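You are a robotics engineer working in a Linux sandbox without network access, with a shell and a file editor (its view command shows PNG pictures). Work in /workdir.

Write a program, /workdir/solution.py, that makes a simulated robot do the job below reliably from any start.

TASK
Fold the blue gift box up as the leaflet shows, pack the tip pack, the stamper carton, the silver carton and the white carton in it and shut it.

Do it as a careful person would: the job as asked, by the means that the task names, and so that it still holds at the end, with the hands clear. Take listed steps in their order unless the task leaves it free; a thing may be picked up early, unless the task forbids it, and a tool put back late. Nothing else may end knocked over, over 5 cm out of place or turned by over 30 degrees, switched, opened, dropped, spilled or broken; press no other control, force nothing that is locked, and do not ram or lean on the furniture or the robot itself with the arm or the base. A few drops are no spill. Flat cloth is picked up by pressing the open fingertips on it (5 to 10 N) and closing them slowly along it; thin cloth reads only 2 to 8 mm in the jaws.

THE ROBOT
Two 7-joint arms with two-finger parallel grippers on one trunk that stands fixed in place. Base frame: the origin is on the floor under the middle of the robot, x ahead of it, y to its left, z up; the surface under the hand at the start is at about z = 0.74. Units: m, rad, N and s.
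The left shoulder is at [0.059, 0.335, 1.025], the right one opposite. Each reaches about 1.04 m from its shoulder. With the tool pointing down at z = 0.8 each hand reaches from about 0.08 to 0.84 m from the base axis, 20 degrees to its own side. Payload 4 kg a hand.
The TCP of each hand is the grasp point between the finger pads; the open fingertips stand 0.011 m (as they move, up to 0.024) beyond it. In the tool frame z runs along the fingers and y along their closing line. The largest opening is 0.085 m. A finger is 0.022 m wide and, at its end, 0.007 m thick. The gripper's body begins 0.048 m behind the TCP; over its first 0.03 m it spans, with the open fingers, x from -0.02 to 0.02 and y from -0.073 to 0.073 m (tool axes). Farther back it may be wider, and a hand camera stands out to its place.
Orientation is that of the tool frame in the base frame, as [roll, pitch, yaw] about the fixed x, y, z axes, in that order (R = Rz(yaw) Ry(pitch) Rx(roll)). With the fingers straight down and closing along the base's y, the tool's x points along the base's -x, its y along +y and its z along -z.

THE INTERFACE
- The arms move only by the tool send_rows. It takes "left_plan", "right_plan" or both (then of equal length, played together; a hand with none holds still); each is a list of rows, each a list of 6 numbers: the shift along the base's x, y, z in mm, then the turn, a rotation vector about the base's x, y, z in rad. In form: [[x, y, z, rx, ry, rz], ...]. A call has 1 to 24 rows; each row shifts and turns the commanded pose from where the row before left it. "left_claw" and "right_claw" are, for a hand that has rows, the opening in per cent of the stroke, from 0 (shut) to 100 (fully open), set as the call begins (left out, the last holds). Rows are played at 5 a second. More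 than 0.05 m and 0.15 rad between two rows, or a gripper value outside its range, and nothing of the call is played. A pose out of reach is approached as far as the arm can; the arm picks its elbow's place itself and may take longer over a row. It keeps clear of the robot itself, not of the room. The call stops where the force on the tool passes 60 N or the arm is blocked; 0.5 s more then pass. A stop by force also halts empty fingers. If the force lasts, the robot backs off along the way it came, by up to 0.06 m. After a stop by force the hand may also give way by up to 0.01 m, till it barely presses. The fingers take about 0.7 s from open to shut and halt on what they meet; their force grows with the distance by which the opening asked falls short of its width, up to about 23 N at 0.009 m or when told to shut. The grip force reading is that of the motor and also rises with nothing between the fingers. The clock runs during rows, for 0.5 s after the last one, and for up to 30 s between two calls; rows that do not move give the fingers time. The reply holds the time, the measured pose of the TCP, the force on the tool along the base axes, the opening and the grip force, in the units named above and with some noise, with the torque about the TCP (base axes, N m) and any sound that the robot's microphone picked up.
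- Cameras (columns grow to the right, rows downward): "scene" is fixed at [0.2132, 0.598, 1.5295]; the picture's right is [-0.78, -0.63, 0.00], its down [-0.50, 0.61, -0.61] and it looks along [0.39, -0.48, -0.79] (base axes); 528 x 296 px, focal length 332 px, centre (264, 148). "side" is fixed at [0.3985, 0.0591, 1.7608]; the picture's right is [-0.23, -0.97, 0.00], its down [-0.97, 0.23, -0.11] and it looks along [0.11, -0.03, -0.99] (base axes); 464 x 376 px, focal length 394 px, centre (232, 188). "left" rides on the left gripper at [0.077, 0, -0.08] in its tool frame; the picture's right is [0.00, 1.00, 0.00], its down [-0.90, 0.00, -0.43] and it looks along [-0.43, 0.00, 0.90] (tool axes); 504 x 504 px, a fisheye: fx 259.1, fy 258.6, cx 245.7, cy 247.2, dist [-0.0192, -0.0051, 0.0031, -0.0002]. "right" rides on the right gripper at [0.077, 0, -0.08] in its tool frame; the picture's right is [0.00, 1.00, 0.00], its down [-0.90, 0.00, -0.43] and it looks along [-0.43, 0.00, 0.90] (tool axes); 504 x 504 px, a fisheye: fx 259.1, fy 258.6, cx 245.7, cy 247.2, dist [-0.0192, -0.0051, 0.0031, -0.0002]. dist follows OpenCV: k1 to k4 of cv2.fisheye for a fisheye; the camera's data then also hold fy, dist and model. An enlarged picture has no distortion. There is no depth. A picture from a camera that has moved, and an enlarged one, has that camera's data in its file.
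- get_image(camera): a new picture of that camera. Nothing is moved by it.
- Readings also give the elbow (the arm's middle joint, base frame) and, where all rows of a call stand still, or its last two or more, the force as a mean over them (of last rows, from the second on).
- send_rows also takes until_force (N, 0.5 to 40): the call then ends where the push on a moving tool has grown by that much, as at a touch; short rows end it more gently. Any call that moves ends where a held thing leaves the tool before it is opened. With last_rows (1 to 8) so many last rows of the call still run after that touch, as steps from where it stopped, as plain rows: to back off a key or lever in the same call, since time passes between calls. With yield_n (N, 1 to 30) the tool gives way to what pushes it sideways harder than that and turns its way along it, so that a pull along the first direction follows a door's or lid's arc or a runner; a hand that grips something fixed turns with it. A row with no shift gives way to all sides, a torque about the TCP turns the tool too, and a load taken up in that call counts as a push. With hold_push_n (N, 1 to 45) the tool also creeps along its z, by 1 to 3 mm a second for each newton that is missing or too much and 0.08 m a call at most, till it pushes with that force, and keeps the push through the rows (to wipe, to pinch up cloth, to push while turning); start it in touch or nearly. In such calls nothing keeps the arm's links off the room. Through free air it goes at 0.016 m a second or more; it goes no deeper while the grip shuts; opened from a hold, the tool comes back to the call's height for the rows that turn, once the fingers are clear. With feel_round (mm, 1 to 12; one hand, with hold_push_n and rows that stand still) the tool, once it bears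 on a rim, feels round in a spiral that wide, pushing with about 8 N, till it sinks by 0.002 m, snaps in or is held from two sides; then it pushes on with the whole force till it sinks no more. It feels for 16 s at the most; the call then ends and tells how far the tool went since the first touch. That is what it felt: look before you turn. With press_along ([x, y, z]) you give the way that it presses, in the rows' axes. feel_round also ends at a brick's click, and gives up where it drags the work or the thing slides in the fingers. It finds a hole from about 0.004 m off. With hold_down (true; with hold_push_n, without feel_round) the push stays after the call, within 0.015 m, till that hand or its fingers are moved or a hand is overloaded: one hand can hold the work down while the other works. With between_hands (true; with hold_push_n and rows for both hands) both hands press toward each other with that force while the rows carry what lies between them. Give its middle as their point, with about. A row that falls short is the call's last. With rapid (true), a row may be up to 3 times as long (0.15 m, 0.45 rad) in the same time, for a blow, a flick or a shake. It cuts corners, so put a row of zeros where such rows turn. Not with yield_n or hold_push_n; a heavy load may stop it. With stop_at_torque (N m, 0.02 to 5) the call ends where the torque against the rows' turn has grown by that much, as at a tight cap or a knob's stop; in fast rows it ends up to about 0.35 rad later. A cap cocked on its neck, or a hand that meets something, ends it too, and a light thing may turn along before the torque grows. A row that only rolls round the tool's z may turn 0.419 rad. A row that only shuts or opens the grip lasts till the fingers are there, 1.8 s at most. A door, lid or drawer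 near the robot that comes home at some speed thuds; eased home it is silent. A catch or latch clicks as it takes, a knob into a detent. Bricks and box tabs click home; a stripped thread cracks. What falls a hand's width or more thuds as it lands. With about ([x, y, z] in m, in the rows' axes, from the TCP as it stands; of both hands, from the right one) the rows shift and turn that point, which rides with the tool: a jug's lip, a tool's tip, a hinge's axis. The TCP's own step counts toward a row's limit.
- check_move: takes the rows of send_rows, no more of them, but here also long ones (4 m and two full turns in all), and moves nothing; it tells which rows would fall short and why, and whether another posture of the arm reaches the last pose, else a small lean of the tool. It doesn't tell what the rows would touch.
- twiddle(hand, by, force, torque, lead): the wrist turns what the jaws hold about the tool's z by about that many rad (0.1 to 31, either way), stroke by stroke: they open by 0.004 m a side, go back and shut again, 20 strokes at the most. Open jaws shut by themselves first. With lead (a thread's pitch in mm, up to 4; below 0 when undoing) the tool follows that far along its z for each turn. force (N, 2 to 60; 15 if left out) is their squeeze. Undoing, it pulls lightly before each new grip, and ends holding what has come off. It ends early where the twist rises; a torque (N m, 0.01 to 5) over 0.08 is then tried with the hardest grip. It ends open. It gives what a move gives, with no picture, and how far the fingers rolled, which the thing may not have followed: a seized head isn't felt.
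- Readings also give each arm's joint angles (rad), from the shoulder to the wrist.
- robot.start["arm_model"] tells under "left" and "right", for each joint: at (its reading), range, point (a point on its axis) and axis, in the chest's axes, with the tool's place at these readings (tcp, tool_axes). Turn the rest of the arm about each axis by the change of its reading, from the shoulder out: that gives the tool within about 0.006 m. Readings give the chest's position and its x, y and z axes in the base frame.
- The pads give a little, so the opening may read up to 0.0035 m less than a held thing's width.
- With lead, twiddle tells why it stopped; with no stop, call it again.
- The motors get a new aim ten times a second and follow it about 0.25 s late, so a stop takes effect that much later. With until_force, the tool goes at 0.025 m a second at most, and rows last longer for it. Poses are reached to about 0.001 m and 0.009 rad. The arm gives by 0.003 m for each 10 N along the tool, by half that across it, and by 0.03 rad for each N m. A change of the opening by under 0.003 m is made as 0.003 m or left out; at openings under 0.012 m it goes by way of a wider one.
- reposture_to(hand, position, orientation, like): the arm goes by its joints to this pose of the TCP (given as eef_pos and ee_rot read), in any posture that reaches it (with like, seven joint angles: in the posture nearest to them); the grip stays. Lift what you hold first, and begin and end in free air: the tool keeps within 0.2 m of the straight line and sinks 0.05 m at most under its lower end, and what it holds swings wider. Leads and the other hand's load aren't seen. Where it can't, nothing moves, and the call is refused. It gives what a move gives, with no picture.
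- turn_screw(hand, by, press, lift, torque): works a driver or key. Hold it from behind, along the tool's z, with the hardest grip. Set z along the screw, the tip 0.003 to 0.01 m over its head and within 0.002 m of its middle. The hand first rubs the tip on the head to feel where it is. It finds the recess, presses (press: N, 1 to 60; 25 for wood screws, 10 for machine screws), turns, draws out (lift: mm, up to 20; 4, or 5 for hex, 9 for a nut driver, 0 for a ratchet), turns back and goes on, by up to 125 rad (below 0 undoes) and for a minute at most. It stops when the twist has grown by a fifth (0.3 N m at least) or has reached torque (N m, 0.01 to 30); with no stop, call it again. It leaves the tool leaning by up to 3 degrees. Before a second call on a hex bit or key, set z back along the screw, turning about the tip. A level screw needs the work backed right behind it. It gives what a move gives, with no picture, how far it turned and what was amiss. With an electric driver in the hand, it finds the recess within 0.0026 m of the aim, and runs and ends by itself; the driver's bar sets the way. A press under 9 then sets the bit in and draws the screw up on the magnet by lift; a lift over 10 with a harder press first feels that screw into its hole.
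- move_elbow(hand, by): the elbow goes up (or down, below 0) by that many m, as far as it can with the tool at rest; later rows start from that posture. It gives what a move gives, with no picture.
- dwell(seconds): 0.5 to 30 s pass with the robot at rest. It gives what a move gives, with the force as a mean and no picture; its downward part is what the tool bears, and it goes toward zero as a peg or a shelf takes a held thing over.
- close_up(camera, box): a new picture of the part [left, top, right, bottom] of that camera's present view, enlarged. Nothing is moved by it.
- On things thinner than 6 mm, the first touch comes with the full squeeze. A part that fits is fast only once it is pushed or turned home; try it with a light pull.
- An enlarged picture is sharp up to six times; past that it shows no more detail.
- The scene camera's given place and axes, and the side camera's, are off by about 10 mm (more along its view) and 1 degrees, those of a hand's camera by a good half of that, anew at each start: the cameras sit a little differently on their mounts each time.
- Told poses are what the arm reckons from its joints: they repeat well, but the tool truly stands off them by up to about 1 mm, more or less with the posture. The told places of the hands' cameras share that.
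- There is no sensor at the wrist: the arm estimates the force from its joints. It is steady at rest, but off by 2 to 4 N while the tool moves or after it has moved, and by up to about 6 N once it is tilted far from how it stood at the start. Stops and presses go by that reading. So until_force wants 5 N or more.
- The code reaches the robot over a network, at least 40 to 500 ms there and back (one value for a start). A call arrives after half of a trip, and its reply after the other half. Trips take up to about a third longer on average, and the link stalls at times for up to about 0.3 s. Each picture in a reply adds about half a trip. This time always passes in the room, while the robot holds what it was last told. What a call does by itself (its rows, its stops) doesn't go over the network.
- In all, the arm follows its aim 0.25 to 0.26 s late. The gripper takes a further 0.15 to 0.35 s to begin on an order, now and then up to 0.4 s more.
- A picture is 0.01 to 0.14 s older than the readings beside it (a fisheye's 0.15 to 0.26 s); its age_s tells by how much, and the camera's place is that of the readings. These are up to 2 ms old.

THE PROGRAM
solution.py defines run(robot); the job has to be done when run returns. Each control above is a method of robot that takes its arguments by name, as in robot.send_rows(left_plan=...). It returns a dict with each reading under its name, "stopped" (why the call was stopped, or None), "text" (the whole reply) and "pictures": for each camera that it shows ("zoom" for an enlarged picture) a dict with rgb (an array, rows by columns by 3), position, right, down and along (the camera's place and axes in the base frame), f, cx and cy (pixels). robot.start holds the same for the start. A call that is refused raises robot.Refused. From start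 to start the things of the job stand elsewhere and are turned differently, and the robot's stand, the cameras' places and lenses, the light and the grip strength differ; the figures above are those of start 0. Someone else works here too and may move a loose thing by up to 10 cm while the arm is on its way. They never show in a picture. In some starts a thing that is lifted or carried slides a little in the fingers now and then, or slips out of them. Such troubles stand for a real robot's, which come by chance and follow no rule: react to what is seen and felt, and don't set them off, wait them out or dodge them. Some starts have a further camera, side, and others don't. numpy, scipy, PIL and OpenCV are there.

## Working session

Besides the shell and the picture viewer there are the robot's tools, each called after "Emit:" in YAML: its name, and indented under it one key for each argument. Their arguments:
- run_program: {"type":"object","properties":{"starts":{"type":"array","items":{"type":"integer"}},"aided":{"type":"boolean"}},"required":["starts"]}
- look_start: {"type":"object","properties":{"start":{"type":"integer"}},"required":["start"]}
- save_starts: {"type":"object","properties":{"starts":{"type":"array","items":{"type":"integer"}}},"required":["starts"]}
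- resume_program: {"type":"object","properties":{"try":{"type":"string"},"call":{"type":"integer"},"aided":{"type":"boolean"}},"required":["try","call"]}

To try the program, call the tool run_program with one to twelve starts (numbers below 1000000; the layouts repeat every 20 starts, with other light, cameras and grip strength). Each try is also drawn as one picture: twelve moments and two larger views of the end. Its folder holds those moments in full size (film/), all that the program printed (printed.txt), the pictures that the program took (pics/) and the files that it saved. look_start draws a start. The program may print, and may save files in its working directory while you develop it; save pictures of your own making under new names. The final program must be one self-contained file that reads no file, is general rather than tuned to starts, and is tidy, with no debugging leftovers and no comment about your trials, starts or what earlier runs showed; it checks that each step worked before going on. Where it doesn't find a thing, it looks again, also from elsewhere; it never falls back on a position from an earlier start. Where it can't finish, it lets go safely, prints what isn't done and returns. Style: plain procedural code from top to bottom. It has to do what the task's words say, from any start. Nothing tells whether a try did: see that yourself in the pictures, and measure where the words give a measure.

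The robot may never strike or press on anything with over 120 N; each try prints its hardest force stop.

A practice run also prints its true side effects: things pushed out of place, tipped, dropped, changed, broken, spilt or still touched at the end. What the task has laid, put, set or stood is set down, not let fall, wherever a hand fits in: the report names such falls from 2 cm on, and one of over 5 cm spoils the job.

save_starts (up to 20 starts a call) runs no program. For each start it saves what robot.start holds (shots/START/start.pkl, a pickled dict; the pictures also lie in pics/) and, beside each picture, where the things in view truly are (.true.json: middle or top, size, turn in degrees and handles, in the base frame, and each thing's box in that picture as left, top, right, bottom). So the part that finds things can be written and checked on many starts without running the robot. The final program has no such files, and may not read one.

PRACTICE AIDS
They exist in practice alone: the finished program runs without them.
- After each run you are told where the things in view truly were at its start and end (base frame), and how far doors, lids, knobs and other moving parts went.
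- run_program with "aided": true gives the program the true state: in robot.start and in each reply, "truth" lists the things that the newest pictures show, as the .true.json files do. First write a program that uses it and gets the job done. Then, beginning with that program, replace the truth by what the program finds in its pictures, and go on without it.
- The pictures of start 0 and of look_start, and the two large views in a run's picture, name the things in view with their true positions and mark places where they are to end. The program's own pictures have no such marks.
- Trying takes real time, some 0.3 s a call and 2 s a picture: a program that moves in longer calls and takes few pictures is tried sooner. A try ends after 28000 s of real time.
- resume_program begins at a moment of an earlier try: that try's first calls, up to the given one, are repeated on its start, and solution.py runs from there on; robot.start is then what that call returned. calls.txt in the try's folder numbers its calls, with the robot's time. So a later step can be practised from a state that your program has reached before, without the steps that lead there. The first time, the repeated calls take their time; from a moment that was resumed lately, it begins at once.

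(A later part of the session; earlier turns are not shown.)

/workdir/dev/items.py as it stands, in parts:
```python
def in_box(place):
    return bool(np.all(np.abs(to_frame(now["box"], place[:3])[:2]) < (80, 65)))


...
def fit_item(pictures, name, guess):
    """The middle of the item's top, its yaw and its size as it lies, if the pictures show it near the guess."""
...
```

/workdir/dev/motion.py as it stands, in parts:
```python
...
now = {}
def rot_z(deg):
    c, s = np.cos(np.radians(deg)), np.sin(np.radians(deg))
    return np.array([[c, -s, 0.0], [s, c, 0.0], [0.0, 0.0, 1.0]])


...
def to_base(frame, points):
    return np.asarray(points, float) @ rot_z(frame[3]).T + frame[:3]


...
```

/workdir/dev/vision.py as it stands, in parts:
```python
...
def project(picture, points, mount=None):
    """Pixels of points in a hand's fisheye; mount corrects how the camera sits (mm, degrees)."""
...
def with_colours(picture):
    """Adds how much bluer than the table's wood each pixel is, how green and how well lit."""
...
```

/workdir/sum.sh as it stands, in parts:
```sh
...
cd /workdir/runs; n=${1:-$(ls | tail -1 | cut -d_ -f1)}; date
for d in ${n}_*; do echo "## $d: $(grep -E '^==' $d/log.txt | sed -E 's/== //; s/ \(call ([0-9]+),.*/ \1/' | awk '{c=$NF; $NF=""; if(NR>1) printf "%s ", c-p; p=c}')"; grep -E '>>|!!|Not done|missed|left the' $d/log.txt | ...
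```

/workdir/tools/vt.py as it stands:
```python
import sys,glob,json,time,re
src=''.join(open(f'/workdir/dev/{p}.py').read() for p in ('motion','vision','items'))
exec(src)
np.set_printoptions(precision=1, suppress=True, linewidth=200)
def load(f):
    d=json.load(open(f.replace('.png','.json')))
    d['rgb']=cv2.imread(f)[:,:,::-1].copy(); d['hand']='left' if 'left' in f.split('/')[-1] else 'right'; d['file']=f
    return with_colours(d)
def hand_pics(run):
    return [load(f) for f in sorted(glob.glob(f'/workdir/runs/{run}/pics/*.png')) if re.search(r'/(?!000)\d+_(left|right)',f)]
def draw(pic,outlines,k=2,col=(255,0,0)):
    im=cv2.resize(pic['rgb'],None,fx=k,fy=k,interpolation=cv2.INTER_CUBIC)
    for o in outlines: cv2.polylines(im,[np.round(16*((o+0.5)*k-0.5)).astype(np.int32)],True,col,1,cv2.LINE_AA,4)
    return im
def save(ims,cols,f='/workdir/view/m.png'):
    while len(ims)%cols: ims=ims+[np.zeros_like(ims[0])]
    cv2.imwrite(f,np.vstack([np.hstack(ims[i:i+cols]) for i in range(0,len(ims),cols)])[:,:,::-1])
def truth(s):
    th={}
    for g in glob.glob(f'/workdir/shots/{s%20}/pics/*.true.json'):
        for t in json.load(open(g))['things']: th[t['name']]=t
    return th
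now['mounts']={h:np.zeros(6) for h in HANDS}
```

Emit:
run_program:
  starts: [42,44,47,49,53,55]
  aided: true

```text
start 42: the program ran to its end; ended at 1294 s after 649 calls; force stops 0; side effects: none; picture: runs/067_start42/film.png
truly, at the start (base frame, m): blue gift box middle [0.393, 0.083, 0.741], turned -71.0 degrees; tip pack middle [0.651, -0.121, 0.756], turned 85.0 degrees; blue gift box inside top [0.394, 0.083, 0.743], turned -71.0 degrees; stamper carton middle [0.578, -0.118, 0.76], turned 88.0 degrees; silver carton middle [0.51, -0.115, 0.759], turned 86.0 degrees; white carton middle [0.447, -0.112, 0.759], turned 87.0 degrees; blue gift box back wall middle [0.479, 0.112, 0.741], turned to -0.0 degrees (shut 90.0, open 0.0); blue gift box left back ear middle [0.444, 0.212, 0.741], turned to 0.0 degrees (shut 90.0, open 0.0); blue gift box right back ear middle [0.512, 0.012, 0.741], turned to 0.0 degrees (shut 90.0, open 0.0); blue gift box lid middle [0.56, 0.14, 0.741], turned to -0.0 degrees (shut 90.0, open 0.0); blue gift box left side middle [0.359, 0.183, 0.741], turned to -0.0 degrees (shut 90.0, open 0.0); blue gift box right side middle [0.427, -0.017, 0.741], turned to -0.0 degrees (shut 90.0, open 0.0); blue gift box front wall middle [0.307, 0.054, 0.741], turned to -0.0 degrees (shut 90.0, open 0.0); blue gift box left lid wing middle [0.532, 0.23, 0.741], turned to 0.0 degrees (shut 90.0, open 0.0); blue gift box right lid wing middle [0.593, 0.051, 0.741], turned to 0.0 degrees (shut 90.0, open 0.0); cream parts board middle [0.546, -0.116, 0.744], turned 88.0 degrees
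truly, at the end (base frame, m): blue gift box middle [0.501, 0.176, 0.741], turned -10.0 degrees; tip pack middle [0.481, 0.183, 0.751], turned -101.0 degrees; blue gift box inside top [0.501, 0.177, 0.743], turned -10.0 degrees; stamper carton middle [0.522, 0.174, 0.755], turned 80.0 degrees; silver carton middle [0.459, -0.022, 0.755], turned 82.0 degrees; white carton middle [0.447, -0.113, 0.759], turned 87.0 degrees; blue gift box lid flap middle [0.538, 0.39, 0.844], turned to 57.4 degrees (shut 90.0, open 0.0); blue gift box lid middle [0.528, 0.336, 0.795], turned to 0.4 degrees (shut 90.0, open 0.0); blue gift box right lid wing middle [0.604, 0.316, 0.811], turned to 86.8 degrees (shut 90.0, open 0.0); blue gift box left lid wing middle [0.451, 0.343, 0.812], turned to 89.3 degrees (shut 90.0, open 0.0); blue gift box back wall middle [0.516, 0.262, 0.753], turned to 28.7 degrees (shut 90.0, open 0.0); blue gift box right back ear middle [0.566, 0.231, 0.766], turned to 83.7 degrees (shut 90.0, open 0.0); blue gift box left back ear middle [0.458, 0.25, 0.766], turned to 83.9 degrees (shut 90.0, open 0.0); blue gift box right side middle [0.581, 0.162, 0.766], turned to 89.5 degrees (shut 90.0, open 0.0); blue gift box left side middle [0.42, 0.19, 0.766], turned to 89.5 degrees (shut 90.0, open 0.0); blue gift box wall top middle [0.49, 0.113, 0.789], turned to 92.4 degrees (shut 90.0, open 0.0)
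truly, parts that move: blue gift box back wall turns from 90 (shut) to 0 (open) degrees: -0 at the start, -0.8 to 86.4 on the way, 28.7 at the end; blue gift box left back ear turns from 90 (shut) to 0 (open) degrees: 0 at the start, -25 to 145.1 on the way, 83.9 at the end; blue gift box right back ear turns from 90 (shut) to 0 (open) degrees: 0 at the start, -18.1 to 143.8 on the way, 83.7 at the end; blue gift box lid turns from 90 (shut) to 0 (open) degrees: -0 at the start, -0.5 to 1.3 on the way, 0.4 at the end; blue gift box left side turns from 90 (shut) to 0 (open) degrees: -0 at the start, -0 to 145.4 on the way, 89.5 at the end; blue gift box right side turns from 90 (shut) to 0 (open) degrees: -0 at the start, -0 to 142.9 on the way, 89.5 at the end; blue gift box front wall turns from 90 (shut) to 0 (open) degrees: -0 at the start, -0.2 to 90.6 on the way, 89.4 at the end; blue gift box left lid wing turns from 90 (shut) to 0 (open) degrees: 0 at the start, 0 to 153.9 on the way, 89.3 at the end
With the tip pack: it has slipped from the fingers
With the stamper carton: it has slipped from the fingers
With the stamper carton: it has slipped from the fingers
With the stamper carton: it has slipped from the fingers
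With the silver carton: it has slipped from the fingers
With the silver carton: the fingers met something on their way to it
With the silver carton: a move was stopped: right hand out of reach, approached as far as the arm can: row 22 (row 22: the arm would meet the robot's body; short by 0.022 m and 0.14 rad)
With the silver carton: a move was stopped: right hand out of reach, approached as far as the arm can: row 22 (row 22: the arm would meet the robot's body; short by 0.021 m and 0.122 rad)
With the silver carton: a move was stopped: right hand out of reach, approached as far as the arm can: row 22 (row 22: the arm would meet the robot's body; short by 0.021 m and 0.122 rad)
With the silver carton: a move was stopped: right hand out of reach, approached as far as the arm can: row 22 (row 22: the arm would meet the robot's body; short by 0.022 m and 0.14 rad)
With the silver carton: a move was stopped: right hand out of reach, approached as far as the arm can: row 22 (row 22: the arm would meet the robot's body; short by 0.023 m and 0.14 rad)
With the silver carton: a move was stopped: right hand out of reach, approached as far as the arm can: row 22 (row 22: the arm would meet the robot's body; short by 0.022 m and 0.14 rad)
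Not done: packing it, shutting it (the silver carton doesn't lie in the box).

start 44: the program ran to its end; ended at 1633 s after 944 calls; force stops 0; side effects: none; picture: runs/067_start44/film.png
truly, at the start (base frame, m): blue gift box middle [0.44, 0.143, 0.741], turned -33.0 degrees; tip pack middle [0.384, -0.128, 0.756], turned -152.0 degrees; blue gift box inside top [0.441, 0.145, 0.743], turned -33.0 degrees; stamper carton middle [0.422, -0.19, 0.76], turned -149.0 degrees; silver carton middle [0.457, -0.248, 0.759], turned -151.0 degrees; white carton middle [0.49, -0.303, 0.759], turned -150.0 degrees; blue gift box right back ear middle [0.577, 0.162, 0.741], turned to 0.0 degrees (shut 90.0, open 0.0); blue gift box right side middle [0.528, 0.086, 0.741], turned to -0.0 degrees (shut 90.0, open 0.0); blue gift box back wall middle [0.489, 0.219, 0.741], turned to -0.0 degrees (shut 90.0, open 0.0); cream parts board middle [0.438, -0.218, 0.744], turned -149.0 degrees; blue gift box right lid wing middle [0.617, 0.242, 0.741], turned to 0.0 degrees (shut 90.0, open 0.0); blue gift box lid middle [0.536, 0.291, 0.741], turned to -0.0 degrees (shut 90.0, open 0.0); blue gift box right front ear middle [0.478, 0.008, 0.741], turned to -0.0 degrees (shut 90.0, open 0.0); blue gift box front wall middle [0.39, 0.067, 0.741], turned to -0.0 degrees (shut 90.0, open 0.0); blue gift box left back ear middle [0.4, 0.276, 0.741], turned to 0.0 degrees (shut 90.0, open 0.0); blue gift box left side middle [0.351, 0.201, 0.741], turned to -0.0 degrees (shut 90.0, open 0.0)
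truly, at the end (base frame, m): blue gift box middle [0.504, 0.163, 0.741], turned -10.0 degrees; tip pack middle [0.485, 0.171, 0.751], turned 80.0 degrees; blue gift box inside top [0.505, 0.165, 0.743], turned -10.0 degrees; stamper carton middle [0.526, 0.163, 0.755], turned -100.0 degrees; silver carton middle [0.448, 0.173, 0.754], turned -100.0 degrees; white carton middle [0.56, 0.155, 0.754], turned 81.0 degrees; blue gift box wall top middle [0.494, 0.101, 0.789], turned to 90.6 degrees (shut 90.0, open 0.0); blue gift box lid flap middle [0.495, 0.109, 0.772], turned to 87.7 degrees (shut 90.0, open 0.0); blue gift box lid middle [0.505, 0.171, 0.79], turned to 91.8 degrees (shut 90.0, open 0.0); blue gift box front wall middle [0.493, 0.098, 0.766], turned to 89.4 degrees (shut 90.0, open 0.0); blue gift box inner wall middle [0.494, 0.105, 0.766], turned to 88.6 degrees (shut 90.0, open 0.0); blue gift box left front ear middle [0.442, 0.11, 0.766], turned to 89.6 degrees (shut 90.0, open 0.0); blue gift box right front ear middle [0.545, 0.092, 0.766], turned to 89.6 degrees (shut 90.0, open 0.0); blue gift box left lid wing middle [0.429, 0.181, 0.773], turned to 89.8 degrees (shut 90.0, open 0.0); blue gift box right lid wing middle [0.582, 0.154, 0.773], turned to 87.7 degrees (shut 90.0, open 0.0); blue gift box left side middle [0.424, 0.177, 0.766], turned to 89.3 degrees (shut 90.0, open 0.0)
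truly, parts that move: blue gift box right back ear turns from 90 (shut) to 0 (open) degrees: 0 at the start, -22.9 to 144.4 on the way, 89.4 at the end; blue gift box right side turns from 90 (shut) to 0 (open) degrees: -0 at the start, -0 to 144.7 on the way, 89.2 at the end; blue gift box back wall turns from 90 (shut) to 0 (open) degrees: -0 at the start, -0.8 to 90.5 on the way, 87.3 at the end; blue gift box right lid wing turns from 90 (shut) to 0 (open) degrees: 0 at the start, 0 to 150.1 on the way, 87.7 at the end; blue gift box lid turns from 90 (shut) to 0 (open) degrees: -0 at the start, -0.6 to 91.8 on the way, 91.8 at the end; blue gift box right front ear turns from 90 (shut) to 0 (open) degrees: -0 at the start, -23 to 143.8 on the way, 89.6 at the end; blue gift box front wall turns from 90 (shut) to 0 (open) degrees: -0 at the start, -0.2 to 90.6 on the way, 89.4 at the end; blue gift box left back ear turns from 90 (shut) to 0 (open) degrees: 0 at the start, -24.6 to 143.8 on the way, 89.4 at the end
With the tip pack: it has slipped from the fingers
With the stamper carton: it has slipped from the fingers
With the silver carton: it has slipped from the fingers
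With the white carton: it has slipped from the fingers
With the white carton: it has slipped from the fingers
The box is folded, packed and shut.

start 47: the program ran to its end; ended at 1691 s after 948 calls; force stops 0; side effects: none; picture: runs/067_start47/film.png
truly, at the start (base frame, m): blue gift box middle [0.569, 0.174, 0.741], turned -76.0 degrees; tip pack middle [0.588, -0.099, 0.756], turned -150.0 degrees; blue gift box inside top [0.571, 0.175, 0.743], turned -76.0 degrees; stamper carton middle [0.628, -0.161, 0.76], turned -147.0 degrees; silver carton middle [0.665, -0.217, 0.759], turned -149.0 degrees; white carton middle [0.7, -0.271, 0.759], turned -148.0 degrees; cream parts board middle [0.645, -0.187, 0.744], turned -147.0 degrees; blue gift box front wall middle [0.481, 0.152, 0.741], turned to -0.0 degrees (shut 90.0, open 0.0); blue gift box wall top middle [0.455, 0.145, 0.741], turned to -0.0 degrees (shut 90.0, open 0.0); blue gift box inner wall middle [0.429, 0.138, 0.741], turned to 0.0 degrees (shut 90.0, open 0.0); blue gift box left front ear middle [0.454, 0.254, 0.741], turned to -0.0 degrees (shut 90.0, open 0.0); blue gift box right front ear middle [0.506, 0.049, 0.741], turned to -0.0 degrees (shut 90.0, open 0.0); blue gift box left side middle [0.543, 0.277, 0.741], turned to -0.0 degrees (shut 90.0, open 0.0); blue gift box right side middle [0.596, 0.072, 0.741], turned to -0.0 degrees (shut 90.0, open 0.0); blue gift box back wall middle [0.657, 0.197, 0.741], turned to -0.0 degrees (shut 90.0, open 0.0); blue gift box left back ear middle [0.63, 0.299, 0.741], turned to 0.0 degrees (shut 90.0, open 0.0)
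truly, at the end (base frame, m): blue gift box middle [0.5, 0.169, 0.741], turned -9.0 degrees; tip pack middle [0.48, 0.177, 0.751], turned -99.0 degrees; blue gift box inside top [0.501, 0.171, 0.743], turned -9.0 degrees; stamper carton middle [0.522, 0.167, 0.755], turned 81.0 degrees; silver carton middle [0.445, 0.179, 0.754], turned -100.0 degrees; white carton middle [0.649, -0.171, 0.759], turned -132.0 degrees; blue gift box left side middle [0.42, 0.182, 0.766], turned to 89.5 degrees (shut 90.0, open 0.0); blue gift box wall top middle [0.491, 0.107, 0.789], turned to 92.8 degrees (shut 90.0, open 0.0); blue gift box left front ear middle [0.439, 0.115, 0.766], turned to 89.6 degrees (shut 90.0, open 0.0); blue gift box left back ear middle [0.457, 0.243, 0.766], turned to 84.5 degrees (shut 90.0, open 0.0); blue gift box lid flap middle [0.534, 0.383, 0.847], turned to 56.7 degrees (shut 90.0, open 0.0); blue gift box inner wall middle [0.491, 0.11, 0.765], turned to 86.3 degrees (shut 90.0, open 0.0); blue gift box front wall middle [0.49, 0.103, 0.766], turned to 89.4 degrees (shut 90.0, open 0.0); blue gift box back wall middle [0.514, 0.256, 0.753], turned to 29.7 degrees (shut 90.0, open 0.0); blue gift box right front ear middle [0.542, 0.099, 0.766], turned to 89.6 degrees (shut 90.0, open 0.0); blue gift box left lid wing middle [0.448, 0.335, 0.813], turned to 88.6 degrees (shut 90.0, open 0.0)
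truly, parts that move: blue gift box front wall turns from 90 (shut) to 0 (open) degrees: -0 at the start, -0.2 to 90.6 on the way, 89.4 at the end; blue gift box wall top turns from 90 (shut) to 0 (open) degrees: -0 at the start, -1.4 to 94.9 on the way, 92.8 at the end; blue gift box inner wall turns from 90 (shut) to 0 (open) degrees: 0 at the start, 0 to 127 on the way, 86.3 at the end; blue gift box left front ear turns from 90 (shut) to 0 (open) degrees: -0 at the start, -27.9 to 143.1 on the way, 89.6 at the end; blue gift box right front ear turns from 90 (shut) to 0 (open) degrees: -0 at the start, -34.8 to 143.2 on the way, 89.6 at the end; blue gift box left side turns from 90 (shut) to 0 (open) degrees: -0 at the start, -0 to 146.7 on the way, 89.5 at the end; blue gift box right side turns from 90 (shut) to 0 (open) degrees: -0 at the start, -0 to 148.7 on the way, 89.5 at the end; blue gift box back wall turns from 90 (shut) to 0 (open) degrees: -0 at the start, -1 to 86.2 on the way, 29.7 at the end
With the tip pack: it has slipped from the fingers
With the tip pack: it has slipped from the fingers
With the stamper carton: it has slipped from the fingers
With the stamper carton: it has slipped from the fingers
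With the silver carton: it has slipped from the fingers
With the silver carton: it has slipped from the fingers
With the white carton: it has slipped from the fingers
With the white carton: it wasn't caught
With the white carton: it wasn't caught
With the white carton: it wasn't caught
With the white carton: it wasn't caught
With the white carton: it wasn't caught
With the white carton: it wasn't caught
With the white carton: it wasn't caught
Not done: packing it, shutting it (the white carton doesn't lie in the box).

start 49: the program ran to its end; ended at 1879 s after 935 calls; force stops 0; side effects: none; picture: runs/067_start49/film.png
truly, at the start (base frame, m): blue gift box middle [0.423, 0.1, 0.741], turned -7.0 degrees; tip pack middle [0.722, -0.133, 0.756], turned 98.0 degrees; blue gift box inside top [0.423, 0.101, 0.743], turned -7.0 degrees; stamper carton middle [0.65, -0.146, 0.76], turned 101.0 degrees; silver carton middle [0.583, -0.159, 0.759], turned 99.0 degrees; white carton middle [0.521, -0.171, 0.759], turned 100.0 degrees; blue gift box right side middle [0.528, 0.087, 0.741], turned to -0.0 degrees (shut 90.0, open 0.0); blue gift box back wall middle [0.433, 0.19, 0.741], turned to -0.0 degrees (shut 90.0, open 0.0); blue gift box front wall middle [0.412, 0.009, 0.741], turned to -0.0 degrees (shut 90.0, open 0.0); blue gift box right back ear middle [0.538, 0.177, 0.741], turned to 0.0 degrees (shut 90.0, open 0.0); blue gift box wall top middle [0.409, -0.018, 0.741], turned to -0.0 degrees (shut 90.0, open 0.0); blue gift box right front ear middle [0.517, -0.004, 0.741], turned to -0.0 degrees (shut 90.0, open 0.0); blue gift box left side middle [0.318, 0.112, 0.741], turned to -0.0 degrees (shut 90.0, open 0.0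); blue gift box inner wall middle [0.406, -0.045, 0.741], turned to 0.0 degrees (shut 90.0, open 0.0); blue gift box left back ear middle [0.329, 0.202, 0.741], turned to 0.0 degrees (shut 90.0, open 0.0); blue gift box left front ear middle [0.307, 0.02, 0.741], turned to -0.0 degrees (shut 90.0, open 0.0)
truly, at the end (base frame, m): blue gift box middle [0.498, 0.168, 0.741], turned -8.0 degrees; tip pack middle [0.477, 0.178, 0.751], turned 82.0 degrees; blue gift box inside top [0.498, 0.17, 0.743], turned -8.0 degrees; stamper carton middle [0.518, 0.168, 0.755], turned 82.0 degrees; silver carton middle [0.442, 0.177, 0.754], turned 82.0 degrees; white carton middle [0.552, 0.163, 0.754], turned 82.0 degrees; blue gift box right side middle [0.579, 0.156, 0.766], turned to 89.5 degrees (shut 90.0, open 0.0); blue gift box wall top middle [0.489, 0.105, 0.789], turned to 92.5 degrees (shut 90.0, open 0.0); blue gift box right back ear middle [0.562, 0.225, 0.766], turned to 84.8 degrees (shut 90.0, open 0.0); blue gift box lid flap middle [0.529, 0.379, 0.85], turned to 56.6 degrees (shut 90.0, open 0.0); blue gift box right front ear middle [0.541, 0.098, 0.766], turned to 89.6 degrees (shut 90.0, open 0.0); blue gift box inner wall middle [0.49, 0.109, 0.766], turned to 86.6 degrees (shut 90.0, open 0.0); blue gift box front wall middle [0.489, 0.102, 0.766], turned to 89.4 degrees (shut 90.0, open 0.0); blue gift box back wall middle [0.511, 0.255, 0.754], turned to 31.2 degrees (shut 90.0, open 0.0); blue gift box right lid wing middle [0.597, 0.309, 0.815], turned to 88.5 degrees (shut 90.0, open 0.0); blue gift box left front ear middle [0.437, 0.113, 0.766], turned to 89.6 degrees (shut 90.0, open 0.0)
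truly, parts that move: blue gift box right side turns from 90 (shut) to 0 (open) degrees: -0 at the start, -0 to 146.9 on the way, 89.5 at the end; blue gift box back wall turns from 90 (shut) to 0 (open) degrees: -0 at the start, -0.7 to 82.7 on the way, 31.2 at the end; blue gift box front wall turns from 90 (shut) to 0 (open) degrees: -0 at the start, -0.2 to 90.6 on the way, 89.4 at the end; blue gift box right back ear turns from 90 (shut) to 0 (open) degrees: 0 at the start, -27.9 to 145.3 on the way, 84.8 at the end; blue gift box wall top turns from 90 (shut) to 0 (open) degrees: -0 at the start, -1 to 94.6 on the way, 92.5 at the end; blue gift box right front ear turns from 90 (shut) to 0 (open) degrees: -0 at the start, -27.9 to 145 on the way, 89.6 at the end; blue gift box left side turns from 90 (shut) to 0 (open) degrees: -0 at the start, -0 to 146.8 on the way, 89.5 at the end; blue gift box inner wall turns from 90 (shut) to 0 (open) degrees: 0 at the start, 0 to 127.6 on the way, 86.6 at the end
With the tip pack: it has slipped from the fingers
With the stamper carton: it has slipped from the fingers
With the stamper carton: it has slipped from the fingers
With the silver carton: it has slipped from the fingers
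With the white carton: it has slipped from the fingers
With the silver carton: it wasn't caught
With the silver carton: it wasn't caught
With the silver carton: it wasn't caught
With the silver carton: it wasn't caught
With the silver carton: it wasn't caught
With the silver carton: it wasn't caught
With the silver carton: it wasn't caught
With the silver carton: it wasn't caught
Not done: packing it, shutting it (the silver carton doesn't lie in the box).

start 53: the program ran to its end; ended at 1333 s after 665 calls; force stops 0; side effects: none; picture: runs/067_start53/film.png
truly, at the start (base frame, m): blue gift box middle [0.541, 0.17, 0.741], turned -101.0 degrees; tip pack middle [0.774, -0.218, 0.756], turned 53.0 degrees; blue gift box inside top [0.543, 0.17, 0.743], turned -101.0 degrees; stamper carton middle [0.713, -0.178, 0.76], turned 56.0 degrees; silver carton middle [0.657, -0.14, 0.759], turned 54.0 degrees; white carton middle [0.604, -0.104, 0.759], turned 55.0 degrees; blue gift box front wall middle [0.452, 0.187, 0.741], turned to -0.0 degrees (shut 90.0, open 0.0); blue gift box wall top middle [0.425, 0.192, 0.741], turned to -0.0 degrees (shut 90.0, open 0.0); blue gift box left front ear middle [0.47, 0.291, 0.741], turned to -0.0 degrees (shut 90.0, open 0.0); blue gift box left side middle [0.561, 0.274, 0.741], turned to -0.0 degrees (shut 90.0, open 0.0); blue gift box inner wall middle [0.398, 0.197, 0.741], turned to 0.0 degrees (shut 90.0, open 0.0); blue gift box back wall middle [0.63, 0.153, 0.741], turned to -0.0 degrees (shut 90.0, open 0.0); blue gift box right front ear middle [0.43, 0.084, 0.741], turned to -0.0 degrees (shut 90.0, open 0.0); blue gift box right side middle [0.521, 0.066, 0.741], turned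 to -0.0 degrees (shut 90.0, open 0.0); blue gift box left back ear middle [0.649, 0.256, 0.741], turned to 0.0 degrees (shut 90.0, open 0.0); cream parts board middle [0.687, -0.16, 0.744], turned 56.0 degrees
truly, at the end (base frame, m): blue gift box middle [0.495, 0.151, 0.741], turned -12.0 degrees; tip pack middle [0.478, 0.158, 0.751], turned 77.0 degrees; blue gift box inside top [0.496, 0.153, 0.743], turned -12.0 degrees; stamper carton middle [0.504, 0.053, 0.752], turned -102.0 degrees; silver carton middle [0.657, -0.14, 0.759], turned 54.0 degrees; white carton middle [0.604, -0.104, 0.759], turned 55.0 degrees; blue gift box lid flap middle [0.539, 0.362, 0.848], turned to 54.6 degrees (shut 90.0, open 0.0); blue gift box right front ear middle [0.534, 0.078, 0.766], turned to 89.6 degrees (shut 90.0, open 0.0); blue gift box wall top middle [0.483, 0.089, 0.79], turned to 84.3 degrees (shut 90.0, open 0.0); blue gift box front wall middle [0.482, 0.086, 0.766], turned to 89.4 degrees (shut 90.0, open 0.0); blue gift box inner wall middle [0.483, 0.093, 0.767], turned to 94.8 degrees (shut 90.0, open 0.0); blue gift box left lid wing middle [0.451, 0.318, 0.813], turned to 89.5 degrees (shut 90.0, open 0.0); blue gift box lid middle [0.528, 0.309, 0.796], turned to 3.0 degrees (shut 90.0, open 0.0); blue gift box right lid wing middle [0.603, 0.287, 0.813], turned to 86.8 degrees (shut 90.0, open 0.0); blue gift box right side middle [0.576, 0.134, 0.766], turned to 89.3 degrees (shut 90.0, open 0.0); blue gift box left front ear middle [0.431, 0.1, 0.766], turned to 89.6 degrees (shut 90.0, open 0.0)
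truly, parts that move: blue gift box front wall turns from 90 (shut) to 0 (open) degrees: -0 at the start, -0.2 to 90.6 on the way, 89.4 at the end; blue gift box wall top turns from 90 (shut) to 0 (open) degrees: -0 at the start, -2 to 94.8 on the way, 84.3 at the end; blue gift box left front ear turns from 90 (shut) to 0 (open) degrees: -0 at the start, -20.5 to 141.5 on the way, 89.6 at the end; blue gift box left side turns from 90 (shut) to 0 (open) degrees: -0 at the start, -0 to 143.7 on the way, 89.4 at the end; blue gift box inner wall turns from 90 (shut) to 0 (open) degrees: 0 at the start, 0 to 127 on the way, 94.8 at the end; blue gift box back wall turns from 90 (shut) to 0 (open) degrees: -0 at the start, -0.8 to 81.6 on the way, 28.3 at the end; blue gift box right front ear turns from 90 (shut) to 0 (open) degrees: -0 at the start, -18 to 142.7 on the way, 89.6 at the end; blue gift box right side turns from 90 (shut) to 0 (open) degrees: -0 at the start, -0 to 142.9 on the way, 89.3 at the end
With the tip pack: it has slipped from the fingers
With the stamper carton: it has slipped from the fingers
With the stamper carton: it has slipped from the fingers
With the stamper carton: it has slipped from the fingers
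With the stamper carton: it wasn't caught
With the stamper carton: it wasn't caught
With the stamper carton: it wasn't caught
With the stamper carton: it wasn't caught
Not done: packing it, shutting it (the stamper carton doesn't lie in the box).

start 55: the program ran to its end; ended at 1238 s after 742 calls; force stops 0; side effects: none; picture: runs/067_start55/film.png
truly, at the start (base frame, m): blue gift box middle [0.486, 0.174, 0.741], turned 8.0 degrees; tip pack middle [0.363, -0.163, 0.756], turned -85.0 degrees; blue gift box inside top [0.485, 0.176, 0.743], turned 8.0 degrees; stamper carton middle [0.435, -0.153, 0.76], turned -82.0 degrees; silver carton middle [0.503, -0.143, 0.759], turned -84.0 degrees; white carton middle [0.566, -0.134, 0.759], turned -83.0 degrees; blue gift box right side middle [0.59, 0.188, 0.741], turned to -0.0 degrees (shut 90.0, open 0.0); blue gift box front wall middle [0.497, 0.084, 0.741], turned to -0.0 degrees (shut 90.0, open 0.0); blue gift box back wall middle [0.474, 0.264, 0.741], turned to -0.0 degrees (shut 90.0, open 0.0); blue gift box right front ear middle [0.602, 0.096, 0.741], turned to -0.0 degrees (shut 90.0, open 0.0); blue gift box wall top middle [0.501, 0.057, 0.741], turned to -0.0 degrees (shut 90.0, open 0.0); cream parts board middle [0.467, -0.148, 0.744], turned -82.0 degrees; blue gift box right back ear middle [0.578, 0.277, 0.741], turned to 0.0 degrees (shut 90.0, open 0.0); blue gift box left side middle [0.381, 0.16, 0.741], turned to -0.0 degrees (shut 90.0, open 0.0); blue gift box inner wall middle [0.505, 0.03, 0.741], turned to 0.0 degrees (shut 90.0, open 0.0); blue gift box left front ear middle [0.393, 0.069, 0.741], turned to -0.0 degrees (shut 90.0, open 0.0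)
truly, at the end (base frame, m): blue gift box middle [0.505, 0.165, 0.741], turned -10.0 degrees; tip pack middle [0.487, 0.175, 0.751], turned -100.0 degrees; blue gift box inside top [0.505, 0.167, 0.743], turned -10.0 degrees; stamper carton middle [0.527, 0.164, 0.755], turned 81.0 degrees; silver carton middle [0.493, -0.12, 0.759], turned -86.0 degrees; white carton middle [0.566, -0.134, 0.759], turned -83.0 degrees; blue gift box lid flap middle [0.541, 0.38, 0.845], turned to 54.5 degrees (shut 90.0, open 0.0); blue gift box lid middle [0.532, 0.325, 0.795], turned to 0.3 degrees (shut 90.0, open 0.0); blue gift box right lid wing middle [0.608, 0.306, 0.812], turned to 85.7 degrees (shut 90.0, open 0.0); blue gift box left lid wing middle [0.454, 0.332, 0.812], turned to 88.1 degrees (shut 90.0, open 0.0); blue gift box back wall middle [0.519, 0.252, 0.753], turned to 29.0 degrees (shut 90.0, open 0.0); blue gift box right back ear middle [0.57, 0.222, 0.766], turned to 83.3 degrees (shut 90.0, open 0.0); blue gift box left back ear middle [0.461, 0.24, 0.766], turned to 83.3 degrees (shut 90.0, open 0.0); blue gift box right side middle [0.585, 0.152, 0.766], turned to 89.3 degrees (shut 90.0, open 0.0); blue gift box left side middle [0.424, 0.179, 0.766], turned to 89.3 degrees (shut 90.0, open 0.0); blue gift box wall top middle [0.494, 0.103, 0.789], turned to 91.0 degrees (shut 90.0, open 0.0)
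truly, parts that move: blue gift box right side turns from 90 (shut) to 0 (open) degrees: -0 at the start, -0 to 141.8 on the way, 89.3 at the end; blue gift box front wall turns from 90 (shut) to 0 (open) degrees: -0 at the start, -0.2 to 90.6 on the way, 89.4 at the end; blue gift box back wall turns from 90 (shut) to 0 (open) degrees: -0 at the start, -1 to 85.8 on the way, 29 at the end; blue gift box right front ear turns from 90 (shut) to 0 (open) degrees: -0 at the start, -15.5 to 143.5 on the way, 89.6 at the end; blue gift box wall top turns from 90 (shut) to 0 (open) degrees: -0 at the start, -0.2 to 94.9 on the way, 91 at the end; blue gift box right back ear turns from 90 (shut) to 0 (open) degrees: 0 at the start, -15.5 to 144.9 on the way, 83.3 at the end; blue gift box left side turns from 90 (shut) to 0 (open) degrees: -0 at the start, -0 to 146.9 on the way, 89.3 at the end; blue gift box inner wall turns from 90 (shut) to 0 (open) degrees: 0 at the start, 0 to 126.4 on the way, 88.2 at the end
With the tip pack: it has slipped from the fingers
With the tip pack: it has slipped from the fingers
With the stamper carton: it has slipped from the fingers
With the stamper carton: it has slipped from the fingers
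With the silver carton: it has slipped from the fingers
With the silver carton: it wasn't caught
With the silver carton: a move was stopped: right hand out of reach, approached as far as the arm can: row 5 (row 5: the arm would meet the robot's body; short by 0.036 m and 0.0 rad)
With the silver carton: a move was stopped: right hand out of reach, approached as far as the arm can: row 5 (row 5: the arm would meet the robot's body; short by 0.036 m and 0.0 rad)
With the silver carton: a move was stopped: right hand out of reach, approached as far as the arm can: row 5 (row 5: the arm would meet the robot's body; short by 0.036 m and 0.0 rad)
With the silver carton: a move was stopped: right hand out of reach, approached as far as the arm can: row 5 (row 5: the arm would meet the robot's body; short by 0.036 m and 0.0 rad)
With the silver carton: a move was stopped: right hand out of reach, approached as far as the arm can: row 5 (row 5: the arm would meet the robot's body; short by 0.038 m and 0.0 rad)
With the silver carton: a move was stopped: right hand out of reach, approached as far as the arm can: row 5 (row 5: the arm would meet the robot's body; short by 0.036 m and 0.0 rad)
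Not done: packing it, shutting it (the silver carton doesn't lie in the box).
```

```bash
cd /workdir/runs; f() { echo "#### $1"; sed -n "/== $2/,\$p" 067_start$1/log.txt | grep -vE '   look|>>' | sed -E 's/ \|  box.*//; s/ +/ /g' | cut -c1-150 | head -$3; }; f 42 'silver carton4.5' 14; f 47 'white carton4.5' 12; f 49 'tip pack9' 14; f 53 'stamper carton4.5' 28; f 55 'silver carton4.5' 12
```

```text
#### 42
== silver carton4.5 (call 546, 1084s) elbow before -0.2141
 fit silver carton 0.45 0.26 [ 509.8 -115.3 770. 86. ] (62, 23, 22) err[-0.2 -0.3] z0 0 t0 uv[ 58. -286.4 19. ]
1103s grip 62 r:[ 58.6 -287.1 18.3] F[-0. 2. -0.] g61.9
 DROP silver carton transit 0.37 moving=True
!! it has slipped from the fingers
 solid silver carton 0.85 uv[-509.6 -245.4 31.9] inclines[ 79.5 0.2 -10.5] err[-501.3 43.2 16.9] tilt 100/8
 plan [-507.5 -236.7 47.4] [67.2 11.8 27.6] 23.0 35.0
!! the fingers met something on their way to it
!! a move was stopped: right hand out of reach, approached as far as the arm can: row 22 (row 22: the arm would meet the robot's body; short by 0.022 
!! a move was stopped: right hand out of reach, approached as far as the arm can: row 22 (row 22: the arm would meet the robot's body; short by 0.021 
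!! a move was stopped: right hand out of reach, approached as far as the arm can: row 22 (row 22: the arm would meet the robot's body; short by 0.021 
!! a move was stopped: right hand out of reach, approached as far as the arm can: row 22 (row 22: the arm would meet the robot's body; short by 0.022 
!! a move was stopped: right hand out of reach, approached as far as the arm can: row 22 (row 22: the arm would meet the robot's body; short by 0.023 
!! a move was stopped: right hand out of reach, approached as far as the arm can: row 22 (row 22: the arm would meet the robot's body; short by 0.022 
#### 47
== white carton4.5 (call 706, 1272s) elbow before -0.1881
 fit white carton 0.09 0.07 [ 679.7 -282. 770. 23. ] (62, 23, 22) err[ 2.7 -66. ] z0 -17 t0 uv[ 234.3 -352.4 19. ]
 rough white carton 0.53 [ 678.2 -217.5 770. 40. ] err[ 1.2 -1.5] z0 0 t0 uv[ 234.3 -352.4 19. ]
 fit white carton 0.48 0.33 [ 675.8 -216.9 770. 40. ] (62, 23, 22) err[-1.2 -0.9] z0 0 t0 uv[ 234.3 -352.4 19. ]
1314s grip 62 r:[ 233.4 -354.1 18.5] F[-0. 1. 0.] g61.9
 DROP white carton transit 0.09 moving=True
!! it has slipped from the fingers
 solid white carton 0.63 uv[-56.2 -1.3 37.4] inclines[ 0.9 9.3 80.6] err[-203.8 347.5 18.4] tilt 9/0
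 plan [-56.2 -1.5 49.7] [-9.3 -0.1 -0.9] 62.0 9.32949943451439
1373s grip 62.0 r:[-56.3 -0.1 29.6] F[-0. 0. 1.] g49.7
!! it wasn't caught
 solid white carton 0.65 uv[-57.1 -0.5 37.5] inclines[-0. 5.5 84.5] err[-204.5 348.2 18.5] tilt 5/0
#### 49
== tip pack9 (call 646, 1307s) elbow before -0.086
 solid tip pack 0.97 uv[-22.4 6.9 14. ] inclines[-0.3 5. 85. ] err[ 0.7 -1. 3. ] tilt 5/0
== stamper carton9 (call 667, 1348s) elbow before -0.0631
 solid stamper carton 0.94 uv[21.3 1.9 15.8] inclines[ 0.2 -3.1 86.9] err[ 2.4 -1.7 0.8] tilt 3/0
== silver carton9 (call 688, 1387s) elbow before -0.0589
 solid silver carton 0.65 uv[46.1 1.6 36.6] inclines[ -0.1 -35.2 54.8] err[102.8 -14.4 22.6] tilt 35/180
 plan [46.1 1.6 48.8] [171.8 0. 0.1] 62.0 35.0
1446s grip 62.0 r:[45.8 1.4 27.4] F[ 0. -0. 2.] g50.0
!! it wasn't caught
 solid silver carton 0.61 uv[53.9 1.8 37.9] inclines[-0.2 6.5 83.4] err[110.6 -15.2 23.9] tilt 7/180
 plan [53.9 1.8 50.1] [-8.4 0. 0.2] 62.0 6.550016732157218
1512s grip 62.0 r:[54.6 1.4 28.7] F[-0. 0. 1.] g50.0
!! it wasn't caught
 solid silver carton 0.62 uv[54. 1.8 37.9] inclines[-0.2 6.5 83.5] err[110.5 -15.2 23.9] tilt 6/180
#### 53
== stamper carton4.5 (call 414, 852s) elbow before -0.358
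 fit stamper carton 0.65 0.67 0.63 0.74 [ 690.6 -165.9 774. 59. ] (52, 24, 34) err[ 3.6 -2.9] z2 1 t0 uv[ 244.3 -293.2 20. ]
872s grip 52 r:[ 249.3 -294.3 10.5] F[0. 1. 1.] g52.2
 DROP stamper carton wall 0.26 moving=False
!! it has slipped from the fingers
 solid stamper carton 0.88 uv[ 22.6 -109.4 27.8] inclines[-88.5 0.9 -1.2] err[-1.3 -1.3 1.8] tilt 91/90
 plan [ 22.9 -100.8 42.6] [79.8 6.2 29.4] 34.0 35.0
 plan [ 22.8 -117.9 42.6] [-100.7 -4.6 -29.7] 34.0 35.0
943s grip 34.0 r:[ 22.9 -105. 25. ] F[-1. 1. 1.] g34.0
945s slipped stopped in row 5 (right hand): the held thing left the tool; the commanded pose is now the measured one r:[ 23.4 -105. 75.6] F[-0. -0. 0.
!! it has slipped from the fingers
 solid stamper carton 0.87 uv[ 23.1 -110.8 27.6] inclines[-88.7 1.3 -0.3] err[-1.3 -0.9 1.6] tilt 90/90
 plan [ 23.5 -102.2 42.4] [80.3 6.4 29.3] 34.0 35.0
 plan [ 23.5 -119.3 42.4] [-100.4 -4.1 -29.8] 34.0 35.0
1003s grip 34.0 r:[ 22.2 -108.1 20.3] F[-2. 0. -1.] g34.0
1014s down r:[ -0.1 -150.2 18.7] F[-0. -0. 1.] g34.0
 solid stamper carton 0.91 uv[ 0.2 -158.3 13.6] inclines[ 1.7 1.2 87.9] err[-1.2 -0.7 1.6] tilt 2/0
1050s grip 52.0 r:[ -0. -157.3 11.1] F[-2. 1. -0.] g52.2
 DROP stamper carton wall 0.20 moving=False
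!! it has slipped from the fingers
 solid stamper carton 0.85 uv[ 28.2 -94.8 13.6] inclines[ 1.8 -3.4 86.1] err[-0.5 0. 1.6] tilt 4/0
1114s grip 52.0 r:[ 29.3 -94.8 15. ] F[ 1. -0. 4.] g61.1 | IW=89 box[ 1.3 -4.2] -0.8 t0
!! it wasn't caught
 solid stamper carton 0.85 uv[ 28.3 -94.2 13.2] inclines[ 1.7 1.1 88. ] err[-1.6 -0.1 1.2] tilt 2/0
1170s grip 52.0 r:[ 29.4 -92.6 13.8] F[-2. 1. 3.] g61.1
!! it wasn't caught
 solid stamper carton 0.85 uv[ 28.3 -94. 13.2] inclines[ 1.4 1.1 88.2] err[-1.6 -0.6 1.2] tilt 2/0
1226s grip 52.0 r:[ 29. -93.7 13.6] F[-1. -1. 3.] g61.1
#### 55
== silver carton4.5 (call 579, 995s) elbow before -0.219
 fit silver carton 0.48 0.28 [ 500.5 -144.2 770. 96. ] (62, 23, 22) err[-2.5 -1.2] z0 0 t0 uv[ 48.7 -303.1 19. ]
1011s grip 62 r:[ 45.9 -306.1 19.3] F[1. 0. 2.] g62.1
 DROP silver carton transit 0.47 moving=True
!! it has slipped from the fingers
 solid silver carton 0.75 uv[-342.1 -136. 10.9] inclines[ 0. -0. 90.] err[-347.4 207.7 -8.1] tilt 0/0
1063s grip 62.0 r:[-340.9 -137.6 9.2] F[ 3. -0. 1.] g49.9
!! it wasn't caught
!! a move was stopped: right hand out of reach, approached as far as the arm can: row 5 (row 5: the arm would meet the robot's body; short by 0.036 m 
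!! a move was stopped: right hand out of reach, approached as far as the arm can: row 5 (row 5: the arm would meet the robot's body; short by 0.036 m 
!! a move was stopped: right hand out of reach, approached as far as the arm can: row 5 (row 5: the arm would meet the robot's body; short by 0.036 m 
!! a move was stopped: right hand out of reach, approached as far as the arm can: row 5 (row 5: the arm would meet the robot's body; short by 0.036 m 
```

```bash
cd /workdir/runs; for s in 53 49; do sed -n '/== front wall/,/== flap28/p' 067_start$s/log.txt | sed -E 's/ +/ /g; s/ box\[.*t[0-9]+$//' | cut -c1-150 | tail -n 21; done
```

```text
305s pinch inner wall r:[ 44.3 -121. 17.9] F[-2. 2. -1.] g3.3 | WT=4 IW=75
314s carried r:[ 44.2 -62.1 72.7] F[ -2. -1. -10.] g3.0 | lfe=89 rfe=89 FW=89 WT=-2 IW=10
318s over r:[ 43.9 -25.2 63.2] F[-3. -1. 6.] g24.8 | rfe=97 WT=6 IW=73
325s reopen r:[ 44. -53.2 58.3] F[-1. 1. 2.] g35.9 | RS=79 rfe=88 FW=84 WT=9 IW=88
327s squeeze 36 r:[ 43.8 -52.5 44.2] F[-1. 3. 5.] g36.3 | LS=82 RS=82 FW=86 IW=104
329s squeeze 30 r:[ 43.4 -54.7 33.7] F[-0. 4. 5.] g29.2 | LS=85 RS=85 FW=90 IW=123
331s squeeze 20 r:[ 43.5 -54.8 32. ] F[-1. 7. 8.] g22.9 | WT=14 IW=126
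332s squeeze 0 r:[ 43.6 -56.6 30.8] F[ 0. 10. 8.] g18.9 | WT=22
336s waited r:[ 43.5 -60.4 28. ] F[-1. 6. 6.] g11.5 | LS=87 RS=87 WT=46
338s eased r:[ 42.8 -61. 25.5] F[-1. 4. 3.] g15.2 | IW=122
341s shut r:[ 42.8 -62. 23.2] F[-1. 4. 1.] g9.2 | rfe=90 WT=58
353s ridge l:[-46.8 -62.7 53.6] F[-10. 1. 44.] g0.0 r:[ 42.8 -62.6 23.1] F[ 1. 1. -1.] g9.2 | WT=60 IW=119
355s rdown l:[-46.7 -62.7 53.6] F[-10. 1. 43.] g0.0 r:[ 43. -62.7 23.1] F[1. 0. 4.] g9.2 |
356s rdown l:[-46.4 -62.9 53.3] F[-9. 0. 43.] g0.0 r:[ 43.2 -62.8 22.8] F[ 1. 1. 11.] g9.2 | WT=64 IW=116
 >> heard: click, click
358s rdown l:[-46.2 -62.5 51.1] F[-8. 1. 39.] g0.0 r:[ 43.3 -63. 20.5] F[ 3. 2. 14.] g9.6 | WT=83 IW=98
360s rdown l:[-46.1 -62.6 50.7] F[-8. 1. 37.] g0.0 r:[ 43.5 -62.9 19.8] F[ 3. 3. 19.] g9.6 | LS=89 RS=89 WT=90 IW=91
363s open l:[-45.9 -62.1 50. ] F[-7. 2. 37.] g0.0 r:[ 44. -62.6 21.8] F[-1. 1. 0.] g40.3 | WT=95 IW=86
369s up l:[-47.2 -61.6 70.7] F[-1. -1. -1.] g0.0 r:[ 44.3 -62.6 21.3] F[-1. 1. 0.] g40.3 |
376s look [496. 167.6 -9.8] [211, 212] box[-0.1 0.4] -0.2 t0 FW=92/89 IW=90/86
== flap28 (call 178, 376s) elbow before -0.175
306s pinch inner wall r:[ 45.6 -120.7 19.8] F[ 1. 3. -0.] g3.2 | FW=4 WT=5 IW=72
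315s carried r:[ 45. -63.2 73.1] F[ 0. -3. -10.] g2.8 | lfe=89 rfe=89 FW=88 WT=-1 IW=10
320s over r:[ 45.1 -25.7 62.8] F[-1. -0. 6.] g23.9 | FW=83 WT=9 IW=81
325s reopen r:[ 45.1 -53.2 59.3] F[-1. -0. 2.] g36.0 | RS=79 IW=87
328s squeeze 36 r:[ 45. -52.9 45.5] F[-0. 3. 5.] g36.4 | LS=83 RS=83 FW=86 IW=102
332s squeeze 30 r:[ 45.1 -56.1 33.1] F[1. 3. 4.] g31.2 | LS=86 RS=86 FW=90 IW=125
333s squeeze 20 r:[ 44.9 -55. 29.8] F[ 2. 10. 4.] g22.0 | WT=17 IW=128
335s squeeze 0 r:[ 44.6 -57.6 28.2] F[ 2. 12. 3.] g17.6 | WT=28
339s waited r:[ 44.5 -61.8 26. ] F[0. 6. 3.] g9.2 | LS=88 RS=88 WT=58 IW=122
341s eased r:[ 44.4 -62.8 24. ] F[1. 3. 2.] g15.3 | WT=53
343s shut r:[ 43.8 -62.3 22.4] F[ 2. 5. -0.] g9.2 | WT=58
356s ridge l:[-47.5 -63.4 53.1] F[-7. 2. 37.] g0.0 r:[ 44.9 -65. 22.3] F[ 3. -0. -0.] g9.2 | WT=60 IW=119
357s rdown l:[-47.2 -63.5 53. ] F[-7. 1. 36.] g0.0 r:[ 45.1 -65. 22.4] F[4. 0. 4.] g9.2 |
359s rdown l:[-47.1 -63.8 53. ] F[-6. 1. 36.] g0.0 r:[ 45.2 -65.2 22.2] F[ 4. 1. 10.] g9.2 |
361s rdown l:[-47. -63.8 52.8] F[-6. 1. 35.] g0.0 r:[ 45.3 -65.3 22.1] F[ 4. 0. 16.] g9.2 | WT=63 IW=117
 >> heard: click, click
363s rdown l:[-46.7 -63.4 50.9] F[-5. 0. 32.] g0.0 r:[ 45. -65.6 19.7] F[ 5. 2. 20.] g9.7 | WT=82 IW=98
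366s open l:[-46.4 -62.5 49.9] F[-4. 0. 29.] g0.0 r:[ 45.9 -65.6 21.6] F[-0. -0. -0.] g40.5 | WT=92 IW=89
372s up l:[-47.7 -62.4 72.5] F[ 0. -1. -1.] g0.0 r:[ 46.5 -65.4 21.4] F[-0. -0. -1.] g40.5 | LS=90 RS=90 IW=86
380s look [497.6 168. -8.1] [237, 232] box[-0.6 -0.1] 0.1 t0 FW=90/89
== flap28 (call 177, 380s) elbow before -0.2312
```

```bash
cd /workdir; cat > tools/t9.py <<'E'
"""flat fits over saved looks: t9.py NAME [draw] files"""
import pickle,os
os.environ['OMP_NUM_THREADS']=os.environ['OPENBLAS_NUM_THREADS']='1'
exec(open('/workdir/tools/vt.py').read())
exec(open('/workdir/dev/loose.py').read())
cv2.setNumThreads(1)
keep_flat=lambda *a:0
item_error=lambda *a:''
LOG=[]
log=lambda *a: LOG.append(a)
def one(f):
    c=pickle.load(open(f,'rb')); name=c['name']; now.update(c['now'])
    if not name.startswith(tuple(sys.argv[1].split(','))) or name not in c['truth']: return None
    t=c['truth'][name]; tc=1000*np.array(t['centre'])
    if np.linalg.norm(tc[:2]-c['guess'][:2])>30 or 12<t['tilt']%90<78: return None
    pics=[with_colours(p) for p in c['pics']]; t0=time.time()
    place,size=fit_item(pics,name,c['guess']); a=LOG[-1]; place,size=a[3:5]
    e=place[:2]-tc[:2]; ey=(place[3]-t['yaw']+90)%180-90
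    out=f"{f[5:]:24s}{name[:6]} {'box' if in_box(place) else 'out'} t{t['tilt']:3d} {a[2]} e{e@rot_z(t['yaw'])[:2,:2]} z{place[2]-1000*t['foot_top_z'][1]:.0f} yaw{ey:.0f} {size} {time.time()-t0:.1f}s"+(' BAD' if np.hypot(*e)>3 or abs(ey)>2.5 else '')
    ims=[]
    for p in pics:
        x,y=project(p,tc).astype(int); x=np.clip(x,70,434); y=np.clip(y,70,434)
        o=project(p,to_base(place,np.array([[-1,-1,0],[1,-1,0],[1,1,0],[-1,1,0]])*np.array(size)/2))
        ims.append(draw(p,[o],2)[2*y-140:2*y+140,2*x-140:2*x+140])
    return out,ims
if __name__=='__main__':
    from multiprocessing import Pool
    ims=[]
    for r in Pool(2).imap(one,[a for a in sys.argv[2:] if a.endswith('pkl')]):
        if r and ('all' in sys.argv or 'BAD' in r[0]): print(r[0],flush=True); ims+=r[1]
    ims and save(ims[:16],4)
E
python3 tools/t9.py stamper runs/06[57]*/flat*.pkl all
```

```text
065_start40/flat04.pkl  stampe out t  0 0.69 0.65 0.49 0.64 e[0.  0.5] z0 yaw-1 (52, 34, 24) 1.0s
065_start40/flat05.pkl  stampe out t  0 0.77 0.87 0.59 0.70 e[-0.8 -0.2] z0 yaw0 (52, 34, 24) 1.2s
065_start40/flat06.pkl  stampe out t180 0.80 0.87 0.62 0.70 e[-0.4  0.3] z0 yaw1 (52, 34, 24) 1.0s
065_start41/flat04.pkl  stampe out t  0 0.84 0.76 0.70 0.78 e[-0.3  1.3] z0 yaw0 (52, 34, 24) 0.9s
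065_start41/flat05.pkl  stampe out t180 0.80 0.89 0.65 0.72 e[-1.5 -0.8] z0 yaw1 (52, 34, 24) 0.9s
065_start41/flat06.pkl  stampe box t180 0.82 0.63 e[-1.7 -1.3] z-0 yaw-2 (52, 34, 24) 0.4s
065_start41/flat07.pkl  stampe out t180 0.80 0.89 0.65 0.72 e[-1.2 -1.1] z0 yaw1 (52, 34, 24) 0.9s
065_start41/flat08.pkl  stampe box t180 0.82 0.62 e[-0.7 -1. ] z-0 yaw3 (52, 34, 24) 0.5s BAD
065_start43/flat05.pkl  stampe out t  0 0.80 0.75 0.65 0.76 e[-1.4  0.4] z0 yaw1 (52, 34, 24) 1.0s
065_start43/flat06.pkl  stampe out t  0 0.76 0.86 0.66 0.66 e[-1.   0.6] z0 yaw-0 (52, 34, 24) 1.0s
065_start43/flat07.pkl  stampe out t  0 0.78 0.87 0.64 0.72 e[-1.6  0.4] z0 yaw-0 (52, 34, 24) 1.0s
067_start42/flat01.pkl  stampe out t  0 0.86 0.73 0.72 0.85 e[0. 0.] z0 yaw0 (52, 34, 24) 1.0s
067_start44/flat01.pkl  stampe out t  0 0.81 0.72 0.57 0.73 e[-0.  -0.2] z0 yaw-1 (52, 34, 24) 0.9s
067_start47/flat01.pkl  stampe out t  0 0.81 0.69 0.61 0.70 e[ 0.6 -0.4] z0 yaw0 (52, 34, 24) 0.9s
067_start49/flat01.pkl  stampe out t  0 0.83 0.69 0.65 0.81 e[-1.7  0.5] z0 yaw0 (52, 34, 24) 1.0s
067_start53/flat01.pkl  stampe out t  0 0.65 0.67 0.63 0.74 e[-0.6 -4.5] z2 yaw1 (52, 24, 34) 1.1s BAD
067_start55/flat01.pkl  stampe out t  0 0.85 0.75 0.72 0.82 e[-0.1 -1.5] z0 yaw0 (52, 34, 24) 1.0s
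```

```bash
cd /workdir; python3 tools/t9.py stamper runs/06[57]*/flat*.pkl >/dev/null; echo done
```

```text
done
```

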